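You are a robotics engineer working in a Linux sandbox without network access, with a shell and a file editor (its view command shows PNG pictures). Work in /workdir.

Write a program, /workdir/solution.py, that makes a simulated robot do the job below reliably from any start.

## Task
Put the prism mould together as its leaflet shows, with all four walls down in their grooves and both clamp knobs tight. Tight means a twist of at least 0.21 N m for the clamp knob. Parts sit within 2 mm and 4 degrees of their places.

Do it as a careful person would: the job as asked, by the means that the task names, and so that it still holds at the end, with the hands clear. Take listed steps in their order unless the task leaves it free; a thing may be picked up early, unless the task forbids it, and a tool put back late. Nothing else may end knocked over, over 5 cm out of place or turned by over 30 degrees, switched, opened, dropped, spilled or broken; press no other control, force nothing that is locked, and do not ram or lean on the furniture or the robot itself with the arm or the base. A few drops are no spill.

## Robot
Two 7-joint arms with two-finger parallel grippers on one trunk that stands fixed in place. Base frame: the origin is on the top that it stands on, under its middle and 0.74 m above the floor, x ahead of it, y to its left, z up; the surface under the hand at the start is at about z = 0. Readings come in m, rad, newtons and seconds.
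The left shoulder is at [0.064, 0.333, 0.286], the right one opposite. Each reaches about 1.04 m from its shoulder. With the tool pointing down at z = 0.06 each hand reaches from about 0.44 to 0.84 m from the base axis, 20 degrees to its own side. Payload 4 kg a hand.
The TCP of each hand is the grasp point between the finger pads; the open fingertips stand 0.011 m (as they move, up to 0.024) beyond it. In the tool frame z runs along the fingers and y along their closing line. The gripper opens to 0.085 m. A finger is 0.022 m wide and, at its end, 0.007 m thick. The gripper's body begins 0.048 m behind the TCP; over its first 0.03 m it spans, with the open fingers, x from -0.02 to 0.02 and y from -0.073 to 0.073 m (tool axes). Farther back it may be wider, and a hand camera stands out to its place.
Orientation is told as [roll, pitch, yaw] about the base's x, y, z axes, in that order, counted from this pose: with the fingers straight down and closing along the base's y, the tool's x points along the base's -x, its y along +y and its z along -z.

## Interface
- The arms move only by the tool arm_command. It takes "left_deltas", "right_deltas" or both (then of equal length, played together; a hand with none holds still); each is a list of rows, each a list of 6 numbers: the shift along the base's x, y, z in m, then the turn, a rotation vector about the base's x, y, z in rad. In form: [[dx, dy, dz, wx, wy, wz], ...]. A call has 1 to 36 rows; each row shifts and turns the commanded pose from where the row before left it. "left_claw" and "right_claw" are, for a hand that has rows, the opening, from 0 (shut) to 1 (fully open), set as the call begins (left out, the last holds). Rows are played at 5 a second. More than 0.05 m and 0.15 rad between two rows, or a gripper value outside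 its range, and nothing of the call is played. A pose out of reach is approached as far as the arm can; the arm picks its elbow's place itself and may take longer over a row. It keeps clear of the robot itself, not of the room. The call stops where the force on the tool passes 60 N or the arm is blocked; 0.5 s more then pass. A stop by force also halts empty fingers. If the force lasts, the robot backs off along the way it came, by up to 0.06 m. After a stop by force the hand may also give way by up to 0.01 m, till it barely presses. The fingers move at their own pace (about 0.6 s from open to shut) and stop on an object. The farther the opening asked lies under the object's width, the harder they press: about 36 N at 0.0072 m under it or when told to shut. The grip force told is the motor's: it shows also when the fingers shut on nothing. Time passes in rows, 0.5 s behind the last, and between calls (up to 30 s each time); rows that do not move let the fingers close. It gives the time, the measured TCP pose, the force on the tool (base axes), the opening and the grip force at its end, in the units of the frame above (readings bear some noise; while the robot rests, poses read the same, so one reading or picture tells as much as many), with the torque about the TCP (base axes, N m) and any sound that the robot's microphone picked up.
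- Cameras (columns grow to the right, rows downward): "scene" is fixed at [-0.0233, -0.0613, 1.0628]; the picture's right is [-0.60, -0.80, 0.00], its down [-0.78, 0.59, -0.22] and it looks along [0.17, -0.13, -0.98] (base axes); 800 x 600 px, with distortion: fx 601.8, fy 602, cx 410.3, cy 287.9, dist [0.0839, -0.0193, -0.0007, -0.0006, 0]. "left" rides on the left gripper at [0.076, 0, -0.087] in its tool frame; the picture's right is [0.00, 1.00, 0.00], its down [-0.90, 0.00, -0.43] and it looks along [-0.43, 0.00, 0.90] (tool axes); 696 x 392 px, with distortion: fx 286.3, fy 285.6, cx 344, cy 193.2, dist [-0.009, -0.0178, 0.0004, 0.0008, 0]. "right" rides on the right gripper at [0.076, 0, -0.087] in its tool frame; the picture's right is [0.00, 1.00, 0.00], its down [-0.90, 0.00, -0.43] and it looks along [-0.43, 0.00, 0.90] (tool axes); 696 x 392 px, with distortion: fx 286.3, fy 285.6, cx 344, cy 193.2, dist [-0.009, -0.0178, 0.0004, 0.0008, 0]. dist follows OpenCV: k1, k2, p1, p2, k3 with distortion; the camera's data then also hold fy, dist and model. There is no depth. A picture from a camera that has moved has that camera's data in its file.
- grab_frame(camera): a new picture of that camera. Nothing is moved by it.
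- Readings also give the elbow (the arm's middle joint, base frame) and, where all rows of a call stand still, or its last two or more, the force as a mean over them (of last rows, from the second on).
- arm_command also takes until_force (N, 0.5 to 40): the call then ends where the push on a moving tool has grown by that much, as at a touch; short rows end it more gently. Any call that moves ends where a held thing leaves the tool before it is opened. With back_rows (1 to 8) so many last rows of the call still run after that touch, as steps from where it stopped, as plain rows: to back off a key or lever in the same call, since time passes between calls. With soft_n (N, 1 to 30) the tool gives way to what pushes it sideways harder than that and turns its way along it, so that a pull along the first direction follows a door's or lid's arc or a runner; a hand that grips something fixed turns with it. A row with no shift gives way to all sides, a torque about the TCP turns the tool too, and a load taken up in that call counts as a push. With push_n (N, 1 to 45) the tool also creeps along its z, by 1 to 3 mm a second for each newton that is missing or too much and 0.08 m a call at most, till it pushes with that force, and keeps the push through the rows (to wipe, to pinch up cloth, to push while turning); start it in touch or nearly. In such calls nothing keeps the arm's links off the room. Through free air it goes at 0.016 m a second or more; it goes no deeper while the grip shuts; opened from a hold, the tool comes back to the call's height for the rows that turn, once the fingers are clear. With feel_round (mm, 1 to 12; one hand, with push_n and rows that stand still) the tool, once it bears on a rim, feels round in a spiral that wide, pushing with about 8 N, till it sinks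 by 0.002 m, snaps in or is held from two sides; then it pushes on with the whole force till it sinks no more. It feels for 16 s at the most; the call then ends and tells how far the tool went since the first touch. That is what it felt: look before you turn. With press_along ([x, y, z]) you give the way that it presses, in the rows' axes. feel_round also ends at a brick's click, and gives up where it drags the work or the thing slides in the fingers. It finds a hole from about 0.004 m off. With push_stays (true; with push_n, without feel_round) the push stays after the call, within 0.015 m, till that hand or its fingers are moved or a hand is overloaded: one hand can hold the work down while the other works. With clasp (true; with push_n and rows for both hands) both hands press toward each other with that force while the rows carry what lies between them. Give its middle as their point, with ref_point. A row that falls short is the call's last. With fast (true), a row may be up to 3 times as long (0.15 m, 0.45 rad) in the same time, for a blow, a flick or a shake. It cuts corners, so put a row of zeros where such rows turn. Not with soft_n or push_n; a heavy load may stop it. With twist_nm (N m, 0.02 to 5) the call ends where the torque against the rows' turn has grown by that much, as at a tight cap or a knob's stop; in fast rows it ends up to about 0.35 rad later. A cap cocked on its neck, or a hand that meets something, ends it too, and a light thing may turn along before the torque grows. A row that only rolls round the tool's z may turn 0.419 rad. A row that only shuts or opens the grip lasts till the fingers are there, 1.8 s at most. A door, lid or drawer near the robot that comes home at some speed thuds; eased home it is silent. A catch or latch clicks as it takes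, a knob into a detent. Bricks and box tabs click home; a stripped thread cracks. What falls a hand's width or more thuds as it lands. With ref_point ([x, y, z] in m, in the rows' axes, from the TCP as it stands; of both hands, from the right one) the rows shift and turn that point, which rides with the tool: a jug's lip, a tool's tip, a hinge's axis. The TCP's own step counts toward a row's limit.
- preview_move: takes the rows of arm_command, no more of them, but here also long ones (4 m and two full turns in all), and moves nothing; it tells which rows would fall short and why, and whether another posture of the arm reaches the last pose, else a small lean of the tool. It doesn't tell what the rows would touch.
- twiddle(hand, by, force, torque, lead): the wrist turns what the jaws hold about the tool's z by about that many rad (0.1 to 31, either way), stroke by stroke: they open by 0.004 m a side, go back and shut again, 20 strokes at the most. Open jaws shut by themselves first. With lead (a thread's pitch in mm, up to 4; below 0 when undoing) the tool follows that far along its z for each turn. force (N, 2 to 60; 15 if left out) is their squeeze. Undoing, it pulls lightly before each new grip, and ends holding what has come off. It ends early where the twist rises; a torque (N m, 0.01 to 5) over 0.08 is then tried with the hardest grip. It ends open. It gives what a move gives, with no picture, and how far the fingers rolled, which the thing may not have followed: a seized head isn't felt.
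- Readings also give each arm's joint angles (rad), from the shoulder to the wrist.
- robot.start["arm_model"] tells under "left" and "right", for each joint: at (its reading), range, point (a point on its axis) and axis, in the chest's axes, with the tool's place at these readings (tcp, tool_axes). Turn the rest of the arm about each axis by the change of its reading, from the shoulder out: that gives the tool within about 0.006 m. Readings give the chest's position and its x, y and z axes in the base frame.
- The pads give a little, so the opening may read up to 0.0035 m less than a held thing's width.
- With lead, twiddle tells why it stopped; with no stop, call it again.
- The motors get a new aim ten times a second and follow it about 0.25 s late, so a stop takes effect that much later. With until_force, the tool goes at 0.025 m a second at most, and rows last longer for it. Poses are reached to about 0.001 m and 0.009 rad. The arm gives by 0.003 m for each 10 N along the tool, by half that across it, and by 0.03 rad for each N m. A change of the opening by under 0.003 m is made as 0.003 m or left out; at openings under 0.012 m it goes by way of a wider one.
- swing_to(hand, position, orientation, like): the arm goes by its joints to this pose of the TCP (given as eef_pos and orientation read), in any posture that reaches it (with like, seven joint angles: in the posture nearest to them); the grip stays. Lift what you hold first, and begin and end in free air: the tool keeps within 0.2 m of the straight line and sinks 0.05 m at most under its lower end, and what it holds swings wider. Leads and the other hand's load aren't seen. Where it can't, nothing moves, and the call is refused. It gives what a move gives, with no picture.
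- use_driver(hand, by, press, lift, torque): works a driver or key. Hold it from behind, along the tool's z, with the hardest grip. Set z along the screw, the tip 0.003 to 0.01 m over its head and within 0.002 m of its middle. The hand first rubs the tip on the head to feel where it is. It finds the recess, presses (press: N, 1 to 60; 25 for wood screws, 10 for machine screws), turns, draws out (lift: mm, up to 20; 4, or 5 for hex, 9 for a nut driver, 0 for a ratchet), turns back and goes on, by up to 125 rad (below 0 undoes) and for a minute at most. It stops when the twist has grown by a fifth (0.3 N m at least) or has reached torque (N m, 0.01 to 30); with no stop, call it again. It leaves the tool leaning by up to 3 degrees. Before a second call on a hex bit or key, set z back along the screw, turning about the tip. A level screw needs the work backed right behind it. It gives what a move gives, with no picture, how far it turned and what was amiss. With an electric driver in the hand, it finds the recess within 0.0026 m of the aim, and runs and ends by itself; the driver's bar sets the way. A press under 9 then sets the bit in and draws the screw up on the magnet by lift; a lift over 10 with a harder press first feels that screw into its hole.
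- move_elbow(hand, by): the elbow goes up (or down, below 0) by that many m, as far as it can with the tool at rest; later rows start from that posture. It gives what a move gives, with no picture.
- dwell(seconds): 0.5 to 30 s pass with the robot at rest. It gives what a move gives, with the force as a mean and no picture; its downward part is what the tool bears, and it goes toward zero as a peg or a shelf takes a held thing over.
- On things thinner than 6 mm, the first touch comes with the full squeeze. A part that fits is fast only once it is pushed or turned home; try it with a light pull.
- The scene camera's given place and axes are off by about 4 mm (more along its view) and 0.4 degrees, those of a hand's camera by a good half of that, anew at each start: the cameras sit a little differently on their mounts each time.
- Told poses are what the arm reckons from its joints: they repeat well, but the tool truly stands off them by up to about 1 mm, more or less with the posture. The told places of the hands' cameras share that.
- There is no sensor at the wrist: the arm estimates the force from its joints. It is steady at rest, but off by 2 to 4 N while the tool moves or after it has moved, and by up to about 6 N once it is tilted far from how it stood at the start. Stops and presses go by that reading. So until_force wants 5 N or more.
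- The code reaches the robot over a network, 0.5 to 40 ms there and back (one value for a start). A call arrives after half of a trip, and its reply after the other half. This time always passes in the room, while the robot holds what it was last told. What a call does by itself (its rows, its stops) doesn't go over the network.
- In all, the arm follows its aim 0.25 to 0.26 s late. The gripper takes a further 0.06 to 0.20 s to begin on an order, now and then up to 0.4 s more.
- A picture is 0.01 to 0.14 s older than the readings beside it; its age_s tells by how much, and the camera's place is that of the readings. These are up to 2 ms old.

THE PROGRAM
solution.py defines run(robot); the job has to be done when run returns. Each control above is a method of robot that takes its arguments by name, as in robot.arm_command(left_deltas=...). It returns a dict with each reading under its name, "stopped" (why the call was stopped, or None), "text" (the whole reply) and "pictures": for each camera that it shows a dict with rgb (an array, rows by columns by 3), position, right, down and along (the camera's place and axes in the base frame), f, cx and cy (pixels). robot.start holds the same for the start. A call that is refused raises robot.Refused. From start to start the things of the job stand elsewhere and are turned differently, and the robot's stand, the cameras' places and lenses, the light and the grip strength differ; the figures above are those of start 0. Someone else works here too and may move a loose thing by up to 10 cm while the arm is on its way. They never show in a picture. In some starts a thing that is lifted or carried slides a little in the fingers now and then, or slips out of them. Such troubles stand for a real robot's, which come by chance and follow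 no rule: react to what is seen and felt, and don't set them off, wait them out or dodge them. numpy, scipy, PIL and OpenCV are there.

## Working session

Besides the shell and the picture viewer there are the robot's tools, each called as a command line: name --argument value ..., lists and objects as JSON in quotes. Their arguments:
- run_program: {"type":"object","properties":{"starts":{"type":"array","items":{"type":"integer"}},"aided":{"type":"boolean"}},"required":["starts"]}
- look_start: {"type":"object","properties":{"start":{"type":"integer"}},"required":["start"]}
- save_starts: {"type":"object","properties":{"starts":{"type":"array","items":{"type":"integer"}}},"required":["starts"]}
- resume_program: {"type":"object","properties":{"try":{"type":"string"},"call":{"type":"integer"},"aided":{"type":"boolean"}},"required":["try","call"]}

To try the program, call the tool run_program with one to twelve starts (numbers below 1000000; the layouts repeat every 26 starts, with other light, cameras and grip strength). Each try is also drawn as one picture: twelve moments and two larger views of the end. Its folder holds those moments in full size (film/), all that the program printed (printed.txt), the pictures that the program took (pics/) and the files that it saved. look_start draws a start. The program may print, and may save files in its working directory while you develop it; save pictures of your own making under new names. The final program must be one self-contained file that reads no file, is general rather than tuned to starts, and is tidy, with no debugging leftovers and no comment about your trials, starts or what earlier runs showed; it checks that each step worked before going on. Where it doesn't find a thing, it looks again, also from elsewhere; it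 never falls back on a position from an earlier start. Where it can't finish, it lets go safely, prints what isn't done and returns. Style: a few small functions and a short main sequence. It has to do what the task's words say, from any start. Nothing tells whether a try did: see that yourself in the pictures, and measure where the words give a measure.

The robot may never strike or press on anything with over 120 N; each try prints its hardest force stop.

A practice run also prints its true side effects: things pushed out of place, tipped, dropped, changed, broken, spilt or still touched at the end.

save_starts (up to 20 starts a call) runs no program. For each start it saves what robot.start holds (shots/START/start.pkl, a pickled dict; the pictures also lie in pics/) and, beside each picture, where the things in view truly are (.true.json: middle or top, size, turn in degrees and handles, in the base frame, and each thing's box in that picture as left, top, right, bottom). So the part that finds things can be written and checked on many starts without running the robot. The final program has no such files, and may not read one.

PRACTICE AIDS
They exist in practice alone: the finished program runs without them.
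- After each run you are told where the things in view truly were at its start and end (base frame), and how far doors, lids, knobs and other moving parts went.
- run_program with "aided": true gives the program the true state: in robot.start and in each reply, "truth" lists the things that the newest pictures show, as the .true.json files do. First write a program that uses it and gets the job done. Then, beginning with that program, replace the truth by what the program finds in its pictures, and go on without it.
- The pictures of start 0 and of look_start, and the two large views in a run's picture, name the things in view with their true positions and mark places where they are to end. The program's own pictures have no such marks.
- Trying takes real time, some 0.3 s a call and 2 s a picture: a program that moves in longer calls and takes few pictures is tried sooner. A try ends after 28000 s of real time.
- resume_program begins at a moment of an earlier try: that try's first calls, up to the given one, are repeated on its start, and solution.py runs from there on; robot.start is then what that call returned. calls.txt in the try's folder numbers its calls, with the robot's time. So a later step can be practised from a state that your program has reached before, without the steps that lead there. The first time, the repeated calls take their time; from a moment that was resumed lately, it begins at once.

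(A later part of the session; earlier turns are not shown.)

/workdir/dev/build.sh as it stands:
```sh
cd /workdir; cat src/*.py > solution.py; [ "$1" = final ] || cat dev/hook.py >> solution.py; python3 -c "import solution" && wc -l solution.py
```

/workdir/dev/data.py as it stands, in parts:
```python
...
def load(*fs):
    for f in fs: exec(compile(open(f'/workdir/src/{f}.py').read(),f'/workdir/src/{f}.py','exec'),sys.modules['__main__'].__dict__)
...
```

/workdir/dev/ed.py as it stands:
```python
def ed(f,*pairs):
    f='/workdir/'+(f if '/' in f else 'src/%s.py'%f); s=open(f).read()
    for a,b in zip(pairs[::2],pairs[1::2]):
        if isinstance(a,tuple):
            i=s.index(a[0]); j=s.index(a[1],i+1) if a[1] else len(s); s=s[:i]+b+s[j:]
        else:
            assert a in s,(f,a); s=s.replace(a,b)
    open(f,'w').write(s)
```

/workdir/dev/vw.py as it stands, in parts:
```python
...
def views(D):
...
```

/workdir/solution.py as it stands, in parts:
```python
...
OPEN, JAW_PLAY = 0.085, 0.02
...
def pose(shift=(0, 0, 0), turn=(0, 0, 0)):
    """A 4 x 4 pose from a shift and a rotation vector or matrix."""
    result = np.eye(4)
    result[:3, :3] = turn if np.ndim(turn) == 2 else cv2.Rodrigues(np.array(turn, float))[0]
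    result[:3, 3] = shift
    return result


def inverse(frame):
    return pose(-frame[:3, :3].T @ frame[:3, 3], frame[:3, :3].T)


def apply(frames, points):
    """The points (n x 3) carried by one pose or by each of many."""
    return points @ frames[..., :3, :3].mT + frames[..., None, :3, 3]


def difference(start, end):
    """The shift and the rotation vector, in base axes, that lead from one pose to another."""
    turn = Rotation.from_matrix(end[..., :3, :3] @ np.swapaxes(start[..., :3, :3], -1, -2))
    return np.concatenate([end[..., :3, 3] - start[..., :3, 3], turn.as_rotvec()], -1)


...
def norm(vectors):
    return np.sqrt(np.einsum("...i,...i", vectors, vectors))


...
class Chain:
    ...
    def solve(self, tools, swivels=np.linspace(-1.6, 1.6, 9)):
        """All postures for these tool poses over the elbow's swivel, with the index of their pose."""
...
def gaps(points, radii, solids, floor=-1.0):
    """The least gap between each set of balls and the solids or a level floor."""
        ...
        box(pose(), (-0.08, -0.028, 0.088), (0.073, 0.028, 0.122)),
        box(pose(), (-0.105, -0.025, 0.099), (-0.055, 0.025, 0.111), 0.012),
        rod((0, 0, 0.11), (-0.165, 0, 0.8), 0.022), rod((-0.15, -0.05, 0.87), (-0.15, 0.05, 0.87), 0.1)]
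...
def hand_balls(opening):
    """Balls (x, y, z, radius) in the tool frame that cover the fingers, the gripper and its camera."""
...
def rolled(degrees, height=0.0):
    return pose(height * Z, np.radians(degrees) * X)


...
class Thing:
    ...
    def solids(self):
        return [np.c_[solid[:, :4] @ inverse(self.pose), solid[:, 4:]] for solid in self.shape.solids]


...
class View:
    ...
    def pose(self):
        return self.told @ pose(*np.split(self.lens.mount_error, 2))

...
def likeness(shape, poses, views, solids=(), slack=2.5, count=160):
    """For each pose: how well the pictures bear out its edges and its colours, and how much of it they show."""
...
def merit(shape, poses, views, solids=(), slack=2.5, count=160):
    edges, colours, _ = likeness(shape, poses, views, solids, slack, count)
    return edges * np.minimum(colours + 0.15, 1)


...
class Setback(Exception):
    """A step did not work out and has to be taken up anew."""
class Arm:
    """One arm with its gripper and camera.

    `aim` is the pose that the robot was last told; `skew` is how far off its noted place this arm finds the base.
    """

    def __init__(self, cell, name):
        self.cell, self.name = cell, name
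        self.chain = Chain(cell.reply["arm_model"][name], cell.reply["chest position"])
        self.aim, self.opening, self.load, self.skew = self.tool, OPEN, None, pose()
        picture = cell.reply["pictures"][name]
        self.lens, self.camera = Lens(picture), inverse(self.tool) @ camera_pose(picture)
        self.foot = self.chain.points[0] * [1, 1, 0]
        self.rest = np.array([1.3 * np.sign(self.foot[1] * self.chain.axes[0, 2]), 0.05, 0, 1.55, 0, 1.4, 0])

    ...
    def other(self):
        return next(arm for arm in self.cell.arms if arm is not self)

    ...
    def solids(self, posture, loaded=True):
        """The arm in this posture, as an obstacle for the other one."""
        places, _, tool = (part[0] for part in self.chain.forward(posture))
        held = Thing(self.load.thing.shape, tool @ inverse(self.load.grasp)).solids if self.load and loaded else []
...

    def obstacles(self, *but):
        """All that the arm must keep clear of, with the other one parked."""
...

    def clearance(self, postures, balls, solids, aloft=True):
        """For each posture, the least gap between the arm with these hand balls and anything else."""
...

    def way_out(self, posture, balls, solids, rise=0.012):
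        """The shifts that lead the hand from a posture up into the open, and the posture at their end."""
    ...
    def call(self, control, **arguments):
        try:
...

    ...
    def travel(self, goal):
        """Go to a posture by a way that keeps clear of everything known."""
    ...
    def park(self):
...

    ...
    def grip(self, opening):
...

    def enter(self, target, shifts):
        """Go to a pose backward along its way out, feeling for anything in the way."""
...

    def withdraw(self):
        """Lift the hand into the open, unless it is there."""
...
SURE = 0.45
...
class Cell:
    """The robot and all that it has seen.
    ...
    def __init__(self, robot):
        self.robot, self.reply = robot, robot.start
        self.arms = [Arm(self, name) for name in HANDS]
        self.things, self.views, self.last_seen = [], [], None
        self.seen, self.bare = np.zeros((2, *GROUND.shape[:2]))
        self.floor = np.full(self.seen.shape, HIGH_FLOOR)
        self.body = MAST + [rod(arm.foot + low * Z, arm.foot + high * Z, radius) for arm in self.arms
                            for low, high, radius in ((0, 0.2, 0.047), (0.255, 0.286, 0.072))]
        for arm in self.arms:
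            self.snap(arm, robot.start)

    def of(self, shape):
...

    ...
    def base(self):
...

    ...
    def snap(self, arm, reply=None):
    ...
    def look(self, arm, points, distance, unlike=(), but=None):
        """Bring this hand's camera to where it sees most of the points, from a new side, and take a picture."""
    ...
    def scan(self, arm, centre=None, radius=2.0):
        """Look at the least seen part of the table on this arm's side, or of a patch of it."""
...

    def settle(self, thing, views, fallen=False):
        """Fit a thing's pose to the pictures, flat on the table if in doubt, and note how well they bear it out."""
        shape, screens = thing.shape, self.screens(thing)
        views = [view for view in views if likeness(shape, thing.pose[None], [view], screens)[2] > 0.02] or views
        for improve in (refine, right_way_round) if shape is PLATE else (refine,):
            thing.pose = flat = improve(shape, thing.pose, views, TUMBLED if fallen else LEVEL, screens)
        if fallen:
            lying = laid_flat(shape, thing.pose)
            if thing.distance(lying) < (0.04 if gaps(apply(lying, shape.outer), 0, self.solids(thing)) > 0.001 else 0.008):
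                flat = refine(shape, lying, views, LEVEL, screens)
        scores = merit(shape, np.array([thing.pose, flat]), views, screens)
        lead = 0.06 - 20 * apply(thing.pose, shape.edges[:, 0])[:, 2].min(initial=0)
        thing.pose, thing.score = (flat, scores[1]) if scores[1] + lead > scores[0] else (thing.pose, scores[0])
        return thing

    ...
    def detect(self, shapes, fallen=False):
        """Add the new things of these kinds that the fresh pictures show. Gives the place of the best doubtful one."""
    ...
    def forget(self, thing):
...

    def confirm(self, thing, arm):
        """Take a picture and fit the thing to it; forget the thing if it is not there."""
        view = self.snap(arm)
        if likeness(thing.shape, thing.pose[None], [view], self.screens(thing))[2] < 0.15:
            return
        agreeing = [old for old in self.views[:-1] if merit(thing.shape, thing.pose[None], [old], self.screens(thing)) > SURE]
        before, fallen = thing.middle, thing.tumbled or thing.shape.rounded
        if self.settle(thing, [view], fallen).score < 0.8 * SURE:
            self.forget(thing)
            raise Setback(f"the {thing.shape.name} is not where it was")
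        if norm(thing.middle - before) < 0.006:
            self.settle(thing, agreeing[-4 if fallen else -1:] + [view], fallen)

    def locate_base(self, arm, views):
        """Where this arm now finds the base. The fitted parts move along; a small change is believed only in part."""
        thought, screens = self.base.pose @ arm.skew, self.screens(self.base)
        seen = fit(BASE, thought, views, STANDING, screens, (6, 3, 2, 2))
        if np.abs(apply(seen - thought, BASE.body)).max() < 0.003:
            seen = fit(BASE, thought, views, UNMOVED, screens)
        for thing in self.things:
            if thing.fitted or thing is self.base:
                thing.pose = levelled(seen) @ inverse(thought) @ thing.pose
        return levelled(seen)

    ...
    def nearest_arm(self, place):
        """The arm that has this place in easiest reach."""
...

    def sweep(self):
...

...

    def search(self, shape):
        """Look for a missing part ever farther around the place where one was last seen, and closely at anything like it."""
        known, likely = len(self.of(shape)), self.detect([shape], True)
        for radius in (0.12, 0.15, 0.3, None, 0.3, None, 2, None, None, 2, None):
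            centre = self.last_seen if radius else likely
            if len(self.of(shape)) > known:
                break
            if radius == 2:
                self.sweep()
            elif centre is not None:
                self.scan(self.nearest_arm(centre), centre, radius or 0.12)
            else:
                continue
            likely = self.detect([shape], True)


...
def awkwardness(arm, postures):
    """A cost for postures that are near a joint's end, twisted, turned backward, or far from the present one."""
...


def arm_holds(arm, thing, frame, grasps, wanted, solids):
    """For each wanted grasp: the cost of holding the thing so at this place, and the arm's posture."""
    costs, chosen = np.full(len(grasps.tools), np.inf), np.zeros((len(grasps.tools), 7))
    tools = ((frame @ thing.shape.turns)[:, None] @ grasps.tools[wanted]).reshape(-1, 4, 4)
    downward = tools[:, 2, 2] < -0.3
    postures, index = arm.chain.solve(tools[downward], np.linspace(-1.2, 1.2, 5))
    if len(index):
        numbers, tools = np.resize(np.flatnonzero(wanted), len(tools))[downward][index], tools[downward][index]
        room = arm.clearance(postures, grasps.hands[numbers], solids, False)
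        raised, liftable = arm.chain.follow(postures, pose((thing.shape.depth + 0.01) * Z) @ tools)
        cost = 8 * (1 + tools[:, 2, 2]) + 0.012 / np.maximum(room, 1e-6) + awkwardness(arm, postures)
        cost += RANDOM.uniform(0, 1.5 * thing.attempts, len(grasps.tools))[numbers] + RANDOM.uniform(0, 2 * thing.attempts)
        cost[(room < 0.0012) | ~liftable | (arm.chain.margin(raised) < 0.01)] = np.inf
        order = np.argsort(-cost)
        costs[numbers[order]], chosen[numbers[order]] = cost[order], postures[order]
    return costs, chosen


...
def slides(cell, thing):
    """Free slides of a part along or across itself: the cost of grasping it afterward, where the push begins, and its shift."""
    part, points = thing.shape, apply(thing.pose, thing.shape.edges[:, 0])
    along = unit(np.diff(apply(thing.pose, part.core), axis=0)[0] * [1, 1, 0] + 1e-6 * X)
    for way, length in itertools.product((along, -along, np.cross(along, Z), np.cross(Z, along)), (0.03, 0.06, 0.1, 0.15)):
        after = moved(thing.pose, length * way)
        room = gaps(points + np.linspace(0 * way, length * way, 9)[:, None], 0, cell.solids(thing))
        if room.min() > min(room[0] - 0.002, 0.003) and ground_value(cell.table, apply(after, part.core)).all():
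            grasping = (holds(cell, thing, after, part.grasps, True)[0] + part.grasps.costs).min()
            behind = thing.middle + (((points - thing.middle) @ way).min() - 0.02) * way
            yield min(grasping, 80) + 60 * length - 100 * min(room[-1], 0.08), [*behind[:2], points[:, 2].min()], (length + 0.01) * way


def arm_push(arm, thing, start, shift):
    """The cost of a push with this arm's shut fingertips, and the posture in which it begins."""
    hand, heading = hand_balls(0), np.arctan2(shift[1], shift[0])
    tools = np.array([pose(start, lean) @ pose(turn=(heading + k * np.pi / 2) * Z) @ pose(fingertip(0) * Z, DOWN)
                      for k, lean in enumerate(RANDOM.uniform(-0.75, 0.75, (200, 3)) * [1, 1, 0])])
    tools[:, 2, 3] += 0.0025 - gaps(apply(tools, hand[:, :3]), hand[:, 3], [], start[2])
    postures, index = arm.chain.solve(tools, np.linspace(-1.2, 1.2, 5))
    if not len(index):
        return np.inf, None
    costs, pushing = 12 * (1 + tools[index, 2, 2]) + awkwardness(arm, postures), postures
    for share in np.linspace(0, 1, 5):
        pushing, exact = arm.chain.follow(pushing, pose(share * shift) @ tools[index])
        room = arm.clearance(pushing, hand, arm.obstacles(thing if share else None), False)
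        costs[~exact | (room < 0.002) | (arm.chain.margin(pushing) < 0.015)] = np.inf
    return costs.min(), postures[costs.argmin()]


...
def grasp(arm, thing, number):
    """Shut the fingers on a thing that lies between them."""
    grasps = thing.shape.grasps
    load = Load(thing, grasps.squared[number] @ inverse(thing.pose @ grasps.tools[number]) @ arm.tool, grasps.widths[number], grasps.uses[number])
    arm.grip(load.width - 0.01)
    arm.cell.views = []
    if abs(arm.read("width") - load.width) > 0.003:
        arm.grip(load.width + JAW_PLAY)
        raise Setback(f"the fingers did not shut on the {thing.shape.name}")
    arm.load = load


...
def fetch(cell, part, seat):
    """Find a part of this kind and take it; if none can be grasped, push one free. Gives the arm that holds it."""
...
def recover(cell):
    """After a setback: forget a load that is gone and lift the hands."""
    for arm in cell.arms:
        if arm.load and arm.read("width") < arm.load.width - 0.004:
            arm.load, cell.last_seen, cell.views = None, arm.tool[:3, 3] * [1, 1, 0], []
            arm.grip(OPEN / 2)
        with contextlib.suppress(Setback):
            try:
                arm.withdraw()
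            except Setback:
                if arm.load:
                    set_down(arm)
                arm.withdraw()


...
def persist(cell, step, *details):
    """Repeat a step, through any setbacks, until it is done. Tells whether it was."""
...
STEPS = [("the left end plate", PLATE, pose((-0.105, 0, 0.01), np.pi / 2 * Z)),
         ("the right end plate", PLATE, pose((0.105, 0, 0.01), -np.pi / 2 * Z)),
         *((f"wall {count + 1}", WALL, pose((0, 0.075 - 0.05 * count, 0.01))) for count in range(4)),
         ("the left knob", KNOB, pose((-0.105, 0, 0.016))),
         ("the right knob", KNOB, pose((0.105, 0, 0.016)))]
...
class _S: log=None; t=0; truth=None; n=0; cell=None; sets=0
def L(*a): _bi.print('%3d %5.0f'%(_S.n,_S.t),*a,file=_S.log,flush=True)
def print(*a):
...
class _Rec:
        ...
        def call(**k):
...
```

```bash
cd /workdir/dev && cat > e.py <<'E'
from ed import ed
ed('c_space',"(-0.055, 0.025, 0.111), 0.012)","(-0.055, 0.025, 0.111), 0.017)")
ed('g_cell',"((0, 0.2, 0.047), (0.255, 0.286, 0.072))","((0, 0.04, 0.06), (0, 0.2, 0.047), (0.255, 0.286, 0.072))",
"> 0.001 else 0.008):","> 0.001 else 0.003):",
("    def confirm(","    def locate_base("),'''    def confirm(self, thing, arm):
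        """Take a picture and fit the thing to it, and to the earlier ones if they agree; forget the thing if it is not there."""
        view, shape, screens = self.snap(arm), thing.shape, self.screens(thing)
        if likeness(shape, thing.pose[None], [view], screens)[2] < 0.15:
            return
        fallen = thing.tumbled or shape.rounded or gaps(apply(thing.pose, shape.outer), 0, self.solids(thing)) < 0.001
        agreeing = [old for old in self.views[:-1] if merit(shape, thing.pose[None], [old], screens) > SURE]
        joint = self.settle(copy.copy(thing), agreeing[-4 if fallen else -1:] + [view], fallen)
        if merit(shape, joint.pose[None], [view], screens) > max(0.8 * SURE, (0.7 if fallen else 0.9) * self.settle(thing, [view], fallen).score):
            thing.pose = joint.pose
        elif thing.score < 0.8 * SURE:
            self.forget(thing)
            raise Setback(f"the {shape.name} is not where it was")

''',
("    def search(",None),'''    def study(self, shape):
        """Detect new parts of this kind, lying anyhow; look at one from two more sides before believing it. Gives a doubtful place."""
        known = list(self.things)
        likely = self.detect([shape], True)
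        for thing in self.things[len(known):][:1]:
            for _ in range(2):
                self.look(self.nearest_arm(thing.middle), apply(thing.pose, shape.outer), 0.24, self.views[-2:], thing)
            self.things = known
            likely = self.detect([shape], True)
        return likely

    def search(self, shape):
        """Look for a missing part ever farther around the place where one was last seen, and closely at anything like it."""
        known, likely = len(self.of(shape)), self.study(shape)
        for radius in (0.12, 0.15, 0.3, None, 0.3, None, 2, None, None, 2, None):
            centre = self.last_seen if radius else likely
            if len(self.of(shape)) > known:
                break
            if radius == 2:
                self.sweep()
            elif centre is not None:
                self.scan(self.nearest_arm(centre), centre, radius or 0.12)
            else:
                continue
            likely = self.study(shape)
''',
'''    def settle(self, thing, views, fallen=False):
        """Fit a thing's pose to the pictures, flat on the table if in doubt, and note how well they bear it out."""
        shape, screens = thing.shape, self.screens(thing)
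''','''    def settle(self, thing, views, fallen=False):
        """Fit a thing's pose to the pictures, flat on the table if in doubt, and note how well they bear it out."""
        shape, screens = thing.shape, self.screens(thing)
''',
'''        joint = self.settle(copy.copy(thing), agreeing[-4 if fallen else -1:] + [view], fallen)
        if merit(shape, joint.pose[None], [view], screens) > max(0.8 * SURE, (0.7 if fallen else 0.9) * self.settle(thing, [view], fallen).score):
            thing.pose = joint.pose
''','''        before, joint = thing.pose, self.settle(thing, agreeing[-4 if fallen else -1:] + [view], fallen).pose
        thing.pose = before
        self.settle(thing, [view], fallen)
        if merit(shape, joint[None], [view], screens) > max(0.8 * SURE, (0.7 if fallen else 0.85) * thing.score):
            thing.pose = joint
''')
ed('f_arm','''    `aim` is the pose that the robot was last told; `skew` is how far off its noted place this arm finds the base.
''','''    `aim` is the pose that the robot was last told; `skew` is how far off its noted place this arm finds the base;
    `mishaps` are the tool's poses at the setbacks so far.
''',"self.aim, self.opening, self.load, self.skew = self.tool, OPEN, None, pose()","self.aim, self.opening, self.load, self.skew, self.mishaps = self.tool, OPEN, None, pose(), []")
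ed('h_plan','''def arm_holds(''','''def unease(arm, tools):
    """A cost for tool poses that lean, or that are near those in which something went wrong."""
    near = sum(np.exp(-norm(difference(mishap, tools) * np.repeat([25, 1], 3)) ** 2) for mishap in arm.mishaps)
    return 8 * (1 + tools[:, 2, 2]) + 10 * np.minimum(near, 3)


def arm_holds(''',
"cost = 8 * (1 + tools[:, 2, 2]) + 0.012","cost = unease(arm, tools) + 0.012",
"costs, pushing = 12 * (1 + tools[index, 2, 2]) + awk","costs, pushing = 1.5 * unease(arm, tools[index]) + awk",
"    tools[:, 2, 3] += 0.0025 - gaps(apply(tools, hand[:, :3]), hand[:, 3], [], start[2])\n",
"    tools[:, 2, 3] += 0.0025 - gaps(apply(tools, hand[hand[:, 2] > 0.01, :3]), 0.004, [], start[2])\n",
'''            behind = thing.middle + (((points - thing.middle) @ way).min() - 0.02) * way
            yield min(grasping, 80) + 60 * length - 100 * min(room[-1], 0.08), [*behind[:2], points[:, 2].min()], (length + 0.01) * way
''','''            ahead = (points - thing.middle) @ way
            start = (thing.middle + (ahead.min() - 0.02) * way) * [1, 1, 0] + points[ahead < ahead.min() + 0.008, 2].min() * Z
            yield min(grasping, 90) + 60 * length - 100 * min(room[-1], 0.08), start, (length + 0.01) * way
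''')
ed('i_work','''        arm.grip(load.width + JAW_PLAY)
        raise Setback(f"the fingers did not''','''        arm.grip(load.width + JAW_PLAY)
        arm.cell.forget(thing)
        raise Setback(f"the fingers did not''',
'''    """After a setback: forget a load that is gone and lift the hands."""
    for arm in cell.arms:
''','''    """After a setback: note where it came, forget a load that is gone, and lift the hands."""
    for arm in cell.arms:
        arm.mishaps.append(arm.aim)
''')
E
python3 e.py; cat > dropper.py <<'E'

def _drop(cell,part,seat,rng):
    while True:
        try: arm=fetch(cell,part,seat); break
        except Setback: recover(cell)
    th=arm.load.thing; home=th.middle*[1,1,0]
    for _ in range(400):
        k=rng.integers(3); p=(apply(cell.base.pose,rng.uniform(-1,1,(1,3))*[.16,.13,0])[0] if k else home+rng.normal(0,.04,3)*[1,1,0])
        if _<300 and k and max(abs(apply(inverse(cell.base.pose),p[None])[0,:2]/[.13,.1]))<.85: continue
        F=pose(p+rng.uniform(.05,.085)*Z,rng.uniform(0,7)*Z)@pose(turn=rng.normal(0,.15)*Y)@rolled(rng.choice([-1,1])*rng.uniform(20,65))@pose(-part.middle)
        T=F@arm.load.grasp; q,_i=arm.chain.solve(T)
        if not len(q): continue
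        c=awkwardness(arm,q)+1e3*(arm.clearance(q,np.vstack([arm.load.balls,hand_balls(.04)]),arm.obstacles(),False)<.01)
        if c.min()<8: break
    q=q[c.argmin()]; L('DROP at',p)
    try:
        arm.other.park(); sh,hov=arm.way_out(q,arm.load.balls,arm.obstacles()); arm.travel(hov); arm.enter(T,sh)
        arm.grip(.04); arm.load=None; cell.last_seen=p; cell.views=[]; arm.call('dwell',seconds=1); arm.withdraw()
    except Setback as e: L('drop failed',e); recover(cell)
def _run(robot):
    cell=Cell(robot); persist(cell,Cell.survey); rng=np.random.default_rng(int(robot.start['pictures']['left']['rgb'].sum()))
    for i,st in enumerate(STEPS[:_LAST]):
        if i in _DROPS: _drop(cell,st[1],cell.base.pose@st[2],rng)
        n=_S.sets
        ok=persist(cell,install,*st[1:]); L('STEP',st[0],ok,_S.sets-n)
        if not ok: _bi.print('FAILED',st[0]); break
    for a in cell.arms: a.park()
E
sh build.sh; cat dropper.py >> ../solution.py; echo "_LAST=2; _DROPS=(0,1)" >> ../solution.py
export OMP_NUM_THREADS=1; python3 t16.py x 13 41 38 44 2>&1 | tail -8 | cut -c1-250
```

```text
1768 solution.py
13 13 37 pR12>12 pR12>12 wR12>12~2 wL12>12~2 wL12>12 wR50>s50(c3)~3 wR12>12 kR19>s68(c2) kR0>0 kR30>s68(c2) kL0>0
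41 15 16 pR12>12 pL12>12 wL12>12 wL12>12 wL12>12 wR12>12 kL37>s44~2 kL0>0 kR49>s32(c2) kL0>0
38 12 16 pR12>12 pR12>12 wL12>12 wL12>12 wR12>12~2 wL25>25(c1) kR37>s44 kR0>0 kL49>s32~2 kL0>0
wL19>12(c12) [ 0.02 -0.09  0.02] [ 1.38  0.99 -0.74  1.55  0.69  1.24  0.66] [ 1.34  0.81  0.    1.55 -0.09  0.58 -2.84] [[0.0, 0.0, 0.01], [-0.0, -0.03, 0.09]] [[0.0, 0.0, 0.09]] [0.0106]
44 18 22 pR12>12 pR12>12 wL12>12 wL12>12 wL12>12 wL19>12(c12) kR25>s56 kL0>0 kR37>s44(c2) kL2>2(c1)
```

```bash
cd /workdir && tail -3 solution.py && grep -n "def confirm" -A 18 src/g_cell.py
```

```text
        if not ok: _bi.print('FAILED',st[0]); break
    for a in cell.arms: a.park()
_LAST=2; _DROPS=(0,1)
185:    def confirm(self, thing, arm):
186-        """Take a picture and fit the thing to it, and to the earlier ones if they agree; forget the thing if it is not there."""
187-        view, shape, screens = self.snap(arm), thing.shape, self.screens(thing)
188-        if likeness(shape, thing.pose[None], [view], screens)[2] < 0.15:
189-            return
190-        fallen = thing.tumbled or shape.rounded or gaps(apply(thing.pose, shape.outer), 0, self.solids(thing)) < 0.001
191-        agreeing = [old for old in self.views[:-1] if merit(shape, thing.pose[None], [old], screens) > SURE]
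192-        before, joint = thing.pose, self.settle(thing, agreeing[-4 if fallen else -1:] + [view], fallen).pose
193-        thing.pose = before
194-        self.settle(thing, [view], fallen)
195-        if merit(shape, joint[None], [view], screens) > max(0.8 * SURE, (0.7 if fallen else 0.85) * thing.score):
196-            thing.pose = joint
197-        elif thing.score < 0.8 * SURE:
198-            self.forget(thing)
199-            raise Setback(f"the {shape.name} is not where it was")
200-
201-    def locate_base(self, arm, views):
202-        """Where this arm now finds the base. The fitted parts move along; a small change is believed only in part."""
203-        thought, screens = self.base.pose @ arm.skew, self.screens(self.base)
```

run_program --starts '[0,3,6,9,13,15,17,19]' --aided true

```text
start 0: the program ran to its end; ended at 504 s after 248 calls; force stops 0; side effects: none; picture: runs/036_start0/film.png
truly, at the start (base frame, m): grooved end plate middle [0.248, -0.346, 0.02], turned 94.0 degrees; grooved end plate middle [0.14, -0.672, 0.02], turned -80.0 degrees; mould wall middle [0.228, -0.011, 0.02], turned 1.0 degrees; mould wall middle [0.37, 0.069, 0.02], turned 112.0 degrees; mould wall middle [0.236, 0.12, 0.02], turned -86.0 degrees; mould wall middle [0.148, 0.122, 0.02], turned 92.0 degrees; clamp knob middle [0.32, -0.427, 0.012], turned -8.0 degrees; prism mould base middle [0.255, -0.17, 0.014], turned -90.0 degrees; prism mould leaflet middle [0.567, -0.251, 0.133], turned -99.0 degrees; knob peg block middle [0.18, -0.459, 0.013], turned -85.0 degrees; mortar prism middle [0.6, 0.246, 0.02], turned -85.0 degrees
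truly, at the end (base frame, m): grooved end plate middle [0.255, -0.07, 0.03], turned 90.0 degrees; grooved end plate middle [0.255, -0.27, 0.03], turned -90.0 degrees; mould wall middle [0.228, -0.011, 0.02], turned 1.0 degrees; mould wall middle [0.37, 0.069, 0.02], turned 112.0 degrees; mould wall middle [0.236, 0.12, 0.02], turned -86.0 degrees; mould wall middle [0.148, 0.122, 0.02], turned 92.0 degrees; clamp knob middle [0.32, -0.427, 0.012], turned -8.0 degrees; clamp knob middle [0.101, -0.416, 0.012], turned 117.0 degrees

start 3: the program ran to its end; ended at 496 s after 246 calls; force stops 0; side effects: none; picture: runs/036_start3/film.png
truly, at the start (base frame, m): grooved end plate middle [0.253, -0.02, 0.02], turned 41.0 degrees; grooved end plate middle [0.061, 0.137, 0.02], turned -102.0 degrees; mould wall middle [0.263, 0.36, 0.02], turned -121.0 degrees; mould wall middle [0.494, 0.577, 0.02], turned -57.0 degrees; mould wall middle [0.489, 0.377, 0.02], turned -141.0 degrees; mould wall middle [0.329, 0.468, 0.02], turned 132.0 degrees; clamp knob middle [0.113, -0.137, 0.02], turned -164.0 degrees; clamp knob middle [0.186, -0.219, 0.012], turned -46.0 degrees; prism mould leaflet middle [0.605, 0.046, 0.133], turned -140.0 degrees; prism mould base middle [0.343, 0.194, 0.014], turned -135.0 degrees; knob peg block middle [0.152, -0.121, 0.013], turned -161.0 degrees
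truly, at the end (base frame, m): grooved end plate middle [0.414, 0.265, 0.03], turned 45.0 degrees; grooved end plate middle [0.272, 0.124, 0.03], turned -135.0 degrees; mould wall middle [0.263, 0.36, 0.02], turned -121.0 degrees; mould wall middle [0.494, 0.577, 0.02], turned -57.0 degrees; mould wall middle [0.489, 0.377, 0.02], turned -141.0 degrees; mould wall middle [0.329, 0.468, 0.02], turned 132.0 degrees; clamp knob middle [0.113, -0.137, 0.02], turned -164.0 degrees; clamp knob middle [0.186, -0.219, 0.012], turned -46.0 degrees

start 6: the program ran to its end; ended at 544 s after 255 calls; force stops 0; side effects: none; picture: runs/036_start6/film.png
truly, at the start (base frame, m): grooved end plate middle [0.198, -0.393, 0.02], turned -90.0 degrees; grooved end plate middle [0.236, -0.503, 0.02], turned -72.0 degrees; mould wall middle [0.076, -0.146, 0.02], turned -166.0 degrees; mould wall middle [0.21, 0.028, 0.02], turned -111.0 degrees; mould wall middle [0.31, 0.108, 0.02], turned 84.0 degrees; mould wall middle [0.426, 0.051, 0.02], turned 83.0 degrees; clamp knob middle [0.362, -0.707, 0.012], turned -37.0 degrees; clamp knob middle [0.399, -0.687, 0.012], turned 54.0 degrees; prism mould leaflet middle [0.608, -0.195, 0.133], turned -94.0 degrees; knob peg block middle [0.312, -0.651, 0.013], turned -101.0 degrees; mortar prism middle [0.65, 0.196, 0.02], turned -85.0 degrees; mortar prism middle [0.65, 0.258, 0.02], turned -92.0 degrees; prism mould base middle [0.305, -0.22, 0.014], turned -90.0 degrees
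truly, at the end (base frame, m): grooved end plate middle [0.305, -0.12, 0.03], turned 90.0 degrees; grooved end plate middle [0.305, -0.32, 0.03], turned -90.0 degrees; mould wall middle [0.076, -0.146, 0.02], turned -166.0 degrees; mould wall middle [0.21, 0.028, 0.02], turned -111.0 degrees; mould wall middle [0.31, 0.108, 0.02], turned 84.0 degrees; mould wall middle [0.426, 0.051, 0.02], turned 83.0 degrees; clamp knob middle [0.362, -0.707, 0.012], turned -37.0 degrees; clamp knob middle [0.399, -0.687, 0.012], turned 54.0 degrees; knob peg block middle [0.312, -0.651, 0.013], turned -101.0 degrees

start 9: the program ran to its end; ended at 532 s after 248 calls; force stops 0; side effects: none; picture: runs/036_start9/film.png
truly, at the start (base frame, m): grooved end plate middle [0.335, -0.457, 0.02], turned 74.0 degrees; grooved end plate middle [0.295, -0.745, 0.02], turned -124.0 degrees; mould wall middle [0.305, 0.016, 0.02], turned -77.0 degrees; mould wall middle [0.077, -0.117, 0.02], turned 90.0 degrees; mould wall middle [0.196, 0.081, 0.02], turned -59.0 degrees; mould wall middle [0.4, 0.041, 0.02], turned -78.0 degrees; clamp knob middle [0.179, -0.598, 0.012], turned -127.0 degrees; clamp knob middle [0.429, -0.373, 0.012], turned -77.0 degrees; prism mould leaflet middle [0.598, -0.191, 0.133], turned -90.0 degrees; knob peg block middle [0.305, -0.61, 0.013], turned -90.0 degrees; prism mould base middle [0.305, -0.22, 0.014], turned -90.0 degrees; mortar prism middle [0.65, 0.196, 0.02], turned -85.0 degrees; mortar prism middle [0.65, 0.258, 0.02], turned -92.0 degrees
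truly, at the end (base frame, m): grooved end plate middle [0.305, -0.12, 0.03], turned 90.0 degrees; grooved end plate middle [0.305, -0.32, 0.03], turned -90.0 degrees; mould wall middle [0.305, 0.016, 0.02], turned -77.0 degrees; mould wall middle [0.077, -0.117, 0.02], turned 90.0 degrees; mould wall middle [0.196, 0.081, 0.02], turned -59.0 degrees; mould wall middle [0.4, 0.041, 0.02], turned -78.0 degrees; clamp knob middle [0.179, -0.598, 0.012], turned -127.0 degrees; clamp knob middle [0.487, -0.469, 0.012], turned -116.0 degrees; knob peg block middle [0.305, -0.61, 0.013], turned -90.0 degrees

start 13: the program ran to its end; ended at 662 s after 326 calls; force stops 0; side effects: none; picture: runs/036_start13/film.png
truly, at the start (base frame, m): grooved end plate middle [0.261, -0.378, 0.02], turned -158.0 degrees; grooved end plate middle [0.456, -0.212, 0.02], turned -54.0 degrees; mould wall middle [0.157, -0.181, 0.02], turned 138.0 degrees; mould wall middle [-0.104, -0.024, 0.02], turned 129.0 degrees; mould wall middle [0.054, -0.23, 0.02], turned 133.0 degrees; mould wall middle [0.147, 0.285, 0.02], turned 27.0 degrees; clamp knob middle [0.614, -0.348, 0.012], turned -168.0 degrees; clamp knob middle [0.484, -0.304, 0.012], turned -60.0 degrees; knob peg block middle [0.506, -0.357, 0.013], turned -45.0 degrees; prism mould leaflet middle [0.451, 0.138, 0.133], turned -39.0 degrees; prism mould base middle [0.23, -0.081, 0.014], turned -45.0 degrees
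truly, at the end (base frame, m): grooved end plate middle [0.159, -0.01, 0.03], turned 135.0 degrees; grooved end plate middle [0.3, -0.152, 0.03], turned -45.0 degrees; mould wall middle [0.157, -0.181, 0.02], turned 138.0 degrees; mould wall middle [-0.104, -0.024, 0.02], turned 129.0 degrees; mould wall middle [0.054, -0.23, 0.02], turned 133.0 degrees; mould wall middle [0.147, 0.285, 0.02], turned 27.0 degrees; clamp knob middle [0.614, -0.348, 0.012], turned -168.0 degrees; clamp knob middle [0.484, -0.304, 0.012], turned -60.0 degrees; mortar prism middle [0.092, 0.544, 0.02], turned -42.0 degrees; mortar prism middle [0.136, 0.501, 0.02], turned -47.0 degrees; mortar prism middle [0.18, 0.457, 0.02], turned -40.0 degrees

start 15: the program ran to its end; ended at 1646 s after 719 calls; force stops 0; side effects: none; picture: runs/036_start15/film.png
truly, at the start (base frame, m): grooved end plate middle [0.128, -0.083, 0.02], turned 157.0 degrees; grooved end plate middle [0.456, -0.508, 0.02], turned -36.0 degrees; mould wall middle [0.326, 0.186, 0.02], turned -68.0 degrees; mould wall middle [0.213, 0.11, 0.02], turned -121.0 degrees; mould wall middle [0.528, 0.24, 0.02], turned 91.0 degrees; mould wall middle [0.389, 0.135, 0.02], turned -92.0 degrees; clamp knob middle [0.153, -0.329, 0.012], turned -175.0 degrees; mortar prism middle [0.65, 0.296, 0.02], turned -85.0 degrees; prism mould leaflet middle [0.6, -0.179, 0.133], turned -96.0 degrees; mortar prism middle [0.65, 0.358, 0.02], turned -92.0 degrees; mortar prism middle [0.65, 0.42, 0.02], turned -87.0 degrees; prism mould base middle [0.305, -0.12, 0.014], turned -90.0 degrees
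truly, at the end (base frame, m): grooved end plate middle [0.305, -0.02, 0.03], turned 90.0 degrees; grooved end plate middle [0.305, -0.22, 0.03], turned -90.0 degrees; mould wall middle [0.326, 0.186, 0.02], turned -68.0 degrees; mould wall middle [0.213, 0.11, 0.02], turned -121.0 degrees; mould wall middle [0.528, 0.24, 0.02], turned 91.0 degrees; mould wall middle [0.389, 0.135, 0.02], turned -92.0 degrees; clamp knob middle [0.153, -0.329, 0.012], turned -175.0 degrees; clamp knob middle [0.052, -0.449, 0.012], turned -141.0 degrees

start 17: the program ran to its end; ended at 2390 s after 814 calls; force stops 0; side effects: none; picture: runs/036_start17/film.png
truly, at the start (base frame, m): grooved end plate middle [0.339, 0.02, 0.02], turned -21.0 degrees; grooved end plate middle [0.545, 0.16, 0.02], turned 95.0 degrees; mould wall middle [0.708, 0.259, 0.02], turned -71.0 degrees; mould wall middle [0.843, 0.107, 0.02], turned 124.0 degrees; mould wall middle [0.635, -0.155, 0.02], turned 18.0 degrees; mould wall middle [0.793, -0.104, 0.02], turned 53.0 degrees; clamp knob middle [0.172, 0.119, 0.012], turned 172.0 degrees; clamp knob middle [0.099, -0.024, 0.012], turned -162.0 degrees; prism mould leaflet middle [0.643, -0.329, 0.133], turned 177.0 degrees; prism mould base middle [0.58, -0.005, 0.014], turned 180.0 degrees; knob peg block middle [0.232, 0.049, 0.013], turned 179.0 degrees
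truly, at the end (base frame, m): grooved end plate middle [0.48, -0.005, 0.03], turned -180.0 degrees; grooved end plate middle [0.68, -0.005, 0.03], turned 0.0 degrees; mould wall middle [0.708, 0.259, 0.02], turned -71.0 degrees; mould wall middle [0.843, 0.107, 0.02], turned 124.0 degrees; mould wall middle [0.634, -0.155, 0.02], turned 18.0 degrees; mould wall middle [0.793, -0.104, 0.02], turned 53.0 degrees; clamp knob middle [0.172, 0.119, 0.012], turned 172.0 degrees; clamp knob middle [0.099, -0.024, 0.012], turned -162.0 degrees

start 19: the program ran to its end; ended at 479 s after 224 calls; force stops 0; side effects: none; picture: runs/036_start19/film.png
truly, at the start (base frame, m): grooved end plate middle [0.361, -0.229, 0.02], turned 89.0 degrees; grooved end plate middle [0.267, -0.324, 0.02], turned -87.0 degrees; mould wall middle [0.332, 0.292, 0.02], turned -88.0 degrees; mould wall middle [0.43, 0.032, 0.02], turned -88.0 degrees; mould wall middle [0.122, 0.191, 0.02], turned -22.0 degrees; mould wall middle [0.45, 0.24, 0.02], turned -85.0 degrees; clamp knob middle [0.421, -0.331, 0.012], turned -119.0 degrees; clamp knob middle [0.124, -0.269, 0.012], turned -93.0 degrees; prism mould leaflet middle [0.629, -0.022, 0.133], turned -97.0 degrees; prism mould base middle [0.305, -0.02, 0.014], turned -90.0 degrees; knob peg block middle [0.305, -0.41, 0.013], turned -90.0 degrees; mortar prism middle [0.65, 0.396, 0.02], turned -85.0 degrees; mortar prism middle [0.65, 0.458, 0.02], turned -92.0 degrees
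truly, at the end (base frame, m): grooved end plate middle [0.305, -0.12, 0.03], turned -90.0 degrees; grooved end plate middle [0.305, 0.08, 0.03], turned 90.0 degrees; mould wall middle [0.332, 0.292, 0.02], turned -88.0 degrees; mould wall middle [0.43, 0.032, 0.02], turned -88.0 degrees; mould wall middle [0.122, 0.191, 0.02], turned -22.0 degrees; mould wall middle [0.45, 0.24, 0.02], turned -85.0 degrees; clamp knob middle [0.421, -0.331, 0.012], turned -119.0 degrees; clamp knob middle [0.124, -0.269, 0.012], turned -93.0 degrees
```

```bash
cd /workdir/dev; ./sb 036 | cut -c1-800; grep -h "STEP" ../runs/036_*/log.txt | awk '{printf "%s:%s ", $2,$NF}'; echo; grep -h "confirm" ../runs/036_*/log.txt | grep -v "tilt 0.0 |" | sed 's/.*confirm //; s/end plate at \[[^]]*\] yaw [-0-9.]*//; s/yaw [-0-9.]*//' | tr -s ' ' | head -60 | paste - - 
```

```text
== 036_start0

== 036_start13
119 left arm did not get there: stopped (left hand): held thing left tool |249 left arm was stopped: stopped in row 5 (left hand
== 036_start15
158 right arm did not get there: stopped (right hand): held thing left tool |196 no end plate can be reached. |227 left arm did not get there: stopped (left hand): held thing left tool |256 fingers did not shut on end plate. x4 |350 left arm was stopped: stopped in row 3 (left hand): held thing left tool |372 fingers did not shut on end plate. |401 right arm was stopped: stopped in row 2 (right hand): held thing left tool x2 |463 end plate lies otherwise than was thought. |479 fingers did not shut on end plate. |507 right arm was stopped: stopped in row 5 (right hand): held thing left tool |537 right arm was stopped: stopped in row 3 (right hand): held thing left tool |593 left arm did not get there: stopped (left hand): 
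== 036_start17
119 left arm did not get there: stopped (left hand): held thing left tool |147 left arm was stopped: stopped in row 3 (left hand): held thing left tool |203 right arm did not get there: stopped (right hand): held thing left tool |271 left arm was stopped: stopped in row 4 (left hand): held thing left tool |480 no end plate can be reached.
== 036_start19

== 036_start3

== 036_start6
207 right arm did not get there: stopped (right hand)
== 036_start9
105 end plate is not where it was. |205 left arm was stopped: it fell short.
286:0 497:0 413:1 655:1 278:0 1640:18 681:4 2382:2 308:0 471:0 288:0 487:0 338:0 538:1 336:1 521:1 
0.71 tilt 90.0 | err [ 0.5 0. -0.5] tilt 90	0.74 tilt 90.0 | err [ 0.5 -0.2 -0.5] tilt 90
0.45 tilt 86.4 | err [-1.1 3.2 1.4] tilt 68	0.42 tilt 86.9 | err [-1.1 3.3 1.4] tilt 68
0.61 tilt 15.0 | err [ 0.8 -0.3 0.2] tilt 15	0.81 tilt 15.5 | err [ 0.7 -0.7 -0. ] tilt 15
0.75 tilt 4.4 | err [ 0.2 -0.8 -0.4] tilt 5	0.76 tilt 4.5 | err [ 0.3 -0.6 -0.3] tilt 5
0.77 tilt 4.2 | err [ 0.8 -0.2 -0.3] tilt 4	0.81 tilt 4.1 | err [ 0.8 -0.1 -0.1] tilt 4
0.66 tilt 50.5 | err [-0.4 0.8 0.1] tilt 129	0.73 tilt 50.5 | err [-0.2 0.9 0.1] tilt 129
0.80 tilt 65.5 | err [ 0.3 -0.1 0.2] tilt 114	0.78 tilt 65.8 | err [ 0.4 -0.2 0.1] tilt 114
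0.75 tilt 65.7 | err [ 0.3 -0.1 0.1] tilt 114	0.72 tilt 49.7 | err [ 0.6 0.4 -0.2] tilt 130
0.72 tilt 49.7 | err [0.4 0.2 0.1] tilt 130	0.74 tilt 49.7 | err [ 0.1 0. -0.1] tilt 129
0.73 tilt 50.1 | err [ 0. 0.2 -0.1] tilt 129	0.71 tilt 49.9 | err [ 0.2 -0.2 -0.4] tilt 129
0.70 tilt 50.1 | err [ 0.1 -0.3 -0.2] tilt 129	0.72 tilt 50.0 | err [ 0.7 0.9 -0.6] tilt 129
0.78 tilt 50.3 | err [ 0.6 0.7 -0.6] tilt 129	0.72 tilt 50.2 | err [ 0.5 -0.2 0.2] tilt 129
0.72 tilt 50.5 | err [ 0.5 -0.2 0.4] tilt 129	0.75 tilt 49.9 | err [0.4 0.3 0.3] tilt 129
0.75 tilt 50.1 | err [0.4 0.4 0.3] tilt 129	0.76 tilt 49.8 | err [ 0.1 0.5 -0. ] tilt 129
0.74 tilt 50.1 | err [-0. 0.2 0.1] tilt 129	0.73 tilt 50.2 | err [ 0.3 -0.2 0.6] tilt 129
0.69 tilt 50.1 | err [ 0.4 -0.3 0.8] tilt 129	0.71 tilt 50.8 | err [0.8 0.1 0.4] tilt 129
0.68 tilt 50.5 | err [ 0.8 -0.2 0.7] tilt 129	0.65 tilt 50.4 | err [ 0.8 -0.1 0.7] tilt 129
0.75 tilt 50.4 | err [ 0.9 -0.2 1. ] tilt 129	0.72 tilt 50.9 | err [ 0.6 0.4 -0.2] tilt 129
0.75 tilt 50.8 | err [ 0.6 0.3 -0.1] tilt 129	0.72 tilt 50.2 | err [ 0.9 0.4 -0.8] tilt 129
0.68 tilt 50.4 | err [ 0.9 0.4 -0.5] tilt 129	0.76 tilt 50.2 | err [ 0.9 0.6 -0.2] tilt 129
0.70 tilt 50.4 | err [ 0.8 0.5 -0.1] tilt 129	0.75 tilt 89.9 | err [ 0.7 -0.1 -0.4] tilt 90
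0.73 tilt 90.0 | err [ 0.6 0. -0.3] tilt 90	0.77 tilt 89.8 | err [ 0.2 0.5 -0.7] tilt 90
0.79 tilt 89.7 | err [ 0.1 0.4 -0.9] tilt 90	0.77 tilt 89.9 | err [-0.3 0.9 -0.5] tilt 90
0.79 tilt 89.9 | err [-0.3 0.9 -0.6] tilt 90	0.75 tilt 0.4 | err [-0.3 0.3 -0.6] tilt 0
0.76 tilt 0.4 | err [-0.2 0.2 -0.4] tilt 0	0.70 tilt 0.2 | err [-0.2 0.3 -0.1] tilt 0
0.71 tilt 0.4 | err [-0.1 0.5 0.1] tilt 0	0.78 tilt 89.8 | err [-0.3 -0.6 0.1] tilt 90
0.82 tilt 89.7 | err [-0.3 -0.7 0.2] tilt 90	0.69 tilt 90.0 | err [ 0.2 -0.2 -0.5] tilt 90
0.80 tilt 90.0 | err [ 0.2 -0.2 -0.5] tilt 90	0.59 tilt 89.2 | err [ 0.6 -2.6 16.4] tilt 90
0.71 tilt 89.2 | err [ 0.7 -2.3 13.9] tilt 90	0.83 tilt 90.0 | err [-0.4 0.2 -0.5] tilt 90
0.84 tilt 90.0 | err [-0.2 0.3 -0.5] tilt 90	0.70 tilt 83.4 | err [-2. 2.2 -2.8] tilt 72
```

```bash
cd /workdir/dev && grep -E "take|width|!!|push|DROP|STEP" ../runs/036_start15/log.txt | sed 's/the commanded pose.*//; s/Trying again: the//; s/end plate//; s/tilt \([0-9]*\) \[.*/tilt \1/' | tr -s ' ' | cut -c1-130 | sed -n '8,62p'; echo; grep -E "take|width|!!|push|DROP|STEP|found" ../runs/036_start17/log.txt | sed 's/the commanded pose.*//; s/Trying again: the//; s/end plate//; s/tilt \([0-9]*\) \[.*/tilt \1/' | tr -s ' ' | cut -c1-130 | awk '$1>270' | head -30; grep -A3 -B6 "fell short" ../runs/036_start9/log.txt | cut -c1-230
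```

```text
144 306 width 0.0551 30.1
144 306 DROP at [ 0.28 -0.01 0. ]
158 339 !! right arm did not get there: stopped (right hand): the held thing left the tool; 
186 412 push right [ 198.19 -488.25 12.19] by [60.81 34.67 0. ] z [-0.05 0.3 -0.95] [-1.38 0.58 -0. 2.28 -0.01 0.58 -2.8 ]
196 455 !! Trying again: no can be reached.
208 477 take left [ 249.51 -454.24 12.17] grasp 104 tilt 27
223 513 width 0.04 35.6
227 524 !! left arm did not get there: stopped (left hand): the held thing left the tool; 
245 572 take left [ 191.52 -133.6 14.69] grasp 324 tilt 6
256 600 !! fingers did not shut on the .
269 623 take left [ 190.1 -131.07 15.01] grasp 327 tilt 5
281 651 !! fingers did not shut on the .
291 676 take left [ 189.71 -129.74 11.11] grasp 324 tilt 7
302 701 !! fingers did not shut on the .
313 722 take left [ 187.77 -126.07 14.45] grasp 325 tilt 6
324 755 !! fingers did not shut on the .
339 794 take left [ 186.57 -124.13 12.89] grasp 327 tilt 4
350 822 !! left arm was stopped: stopped in row 3 (left hand): the held thing left the tool; 
361 847 take left [ 183.5 -118.27 8.45] grasp 327 tilt 2
372 878 !! fingers did not shut on the .
386 914 take right [ 183.14 -117.31 14.26] grasp 325 tilt 5
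401 951 !! right arm was stopped: stopped in row 2 (right hand): the held thing left the tool; 
418 988 take right [ 185.35 -112.07 14.51] grasp 326 tilt 5
434 1029 !! right arm was stopped: stopped in row 2 (right hand): the held thing left the tool; 
450 1067 take right [ 184.17 -104.82 9.73] grasp 324 tilt 2
463 1098 !! lies otherwise than was thought.
465 1104 take left [ 185.84 -107.25 14.73] grasp 326 tilt 5
479 1135 !! fingers did not shut on the .
493 1164 take right [ 184.56 -105.48 13.7 ] grasp 325 tilt 5
507 1206 !! right arm was stopped: stopped in row 5 (right hand): the held thing left the tool; 
523 1239 take right [188.12 -99.39 14.67] grasp 327 tilt 6
537 1274 !! right arm was stopped: stopped in row 3 (right hand): the held thing left the tool; 
555 1320 take right [180. -91.25 13.9 ] grasp 327 tilt 5
570 1360 width 0.0551 31.7
593 1408 !! left arm did not get there: stopped (left hand): the held thing left the tool; 
607 1431 take left [ 327.66 -136.05 29.69] grasp 191 tilt 0
620 1462 width 0.0059 35.5
624 1468 !! left arm did not get there: stopped (left hand): the held thing left the tool; 
637 1489 take left [ 338. -136.57 29.14] grasp 192 tilt 0
649 1517 width 0.0059 35.2
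653 1524 !! left arm did not get there: stopped (left hand): the held thing left the tool; 
667 1547 take left [ 325.7 -105.32 29.45] grasp 192 tilt 0
681 1579 width 0.0059 36.1
716 1640 STEP the right True 18

271 591 !! left arm was stopped: stopped in row 4 (left hand): the held thing left the tool; 
276 596 found 0.65 [ 317.59 -147.07 20. ] [-0. 0. 1.]
285 614 found 0.74 [ 317.34 -147.29 20. ] [-0. 0. 1.]
285 614 take right [ 317.34 -147.29 20. ] grasp 1 tilt 12
300 653 width 0.0108 43.9
318 681 STEP the left True 4
318 681 take right [432.99 129.4 19.5 ] grasp 190 tilt 0
330 702 width 0.0059 43.3
330 702 DROP at [ 0.61 -0.13 0. ]
464 1052 found 0.46 [ 622.63 -129.13 65.46] [-0.05 0.99 -0.1 ]
480 1138 !! Trying again: no can be reached.
497 1280 found 0.46 [ 622.46 -128.42 67.17] [-0.04 1. -0.05]
510 1352 found 0.48 [ 622.16 -127.16 66.35] [-0.06 1. -0.03]
570 1562 found 0.51 [ 621.38 -127.63 62.95] [-0.1 0.99 -0.03]
622 1742 !! Trying again: no can be reached.
622 1742 found 0.50 [ 620.82 -127.5 63.06] [-0.1 0.99 0.05]
749 2219 found 0.52 [ 620.73 -129.01 65.9 ] [-0.05 1. 0.01]
759 2263 found 0.46 [ 620.87 -128.12 68.81] [-0.03 1. 0.01]
759 2263 take right [ 620.87 -128.12 68.81] grasp 193 tilt 2
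771 2313 width 0.0059 43.7
808 2382 STEP the right True 2
184   410   confirm 0.74 end plate at [ 391.3 -387.9   19.5] yaw 34.9 tilt 90.0 | err [ 0.3  0.1 -0.5] yaw 125.0 tilt 90
188   417   confirm 0.66 end plate at [ 391.2 -388.1   19.5] yaw 34.9 tilt 90.0 | err [ 0.2 -0.1 -0.5] yaw 125.0 tilt 90
192   425   width 0.0059 34.5
195   427   inspect [-0.26  0.5  -0.03  0.62  0.03 -2.31] 0.0059 end plate at [ 420.6 -388.7  106.4] yaw 35.0 tilt 89.6 | err [-0.4 -0.7 -0.6] yaw -91.0 tilt 90
203   445   inspect [-0.07 -0.03  0.05  1.3  -0.06 -0.03] 0.0059 end plate at [451.2   0.5 184.5] yaw 87.2 tilt 33.4 | err [ 0.2 -0.5 -0.5] yaw 177.0 tilt 34
205   452    arm_command ['left hand out of reach, approached as far as the arm can: row 7 (row 7: joint 6 at its end (1 is at the shoulder); short by 0.019 m and 0.0 rad)', "left joints allow a turn about the tool's z of: [5.236,
205   452 !! Trying again: the left arm was stopped: it fell short.
209   458   inspect [ 0.04  0.    0.03  1.12 -0.25 -0.47] 0.0059 end plate at [451.2   0.5 184.4] yaw 87.2 tilt 33.5 | err [ 0.2 -0.5 -0.6] yaw 177.0 tilt 34
216   477   inspect [ 0.14  0.08 -0.01  0.21 -0.08 -0.24] 0.0059 end plate at [267.2 206.5 220.7] yaw -142.2 tilt 19.5 | err [ 0.2  0.5 -0.3] yaw -52.0 tilt 20
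226   494   inspect [ 0.23 -0.16  0.09  0.39 -0.28 -0.75] 0.0112 end plate at [266.8 205.9 218.6] yaw -142.3 tilt 19.2 | err [-0.2 -0.1 -0.4] yaw -52.0 tilt 19
```

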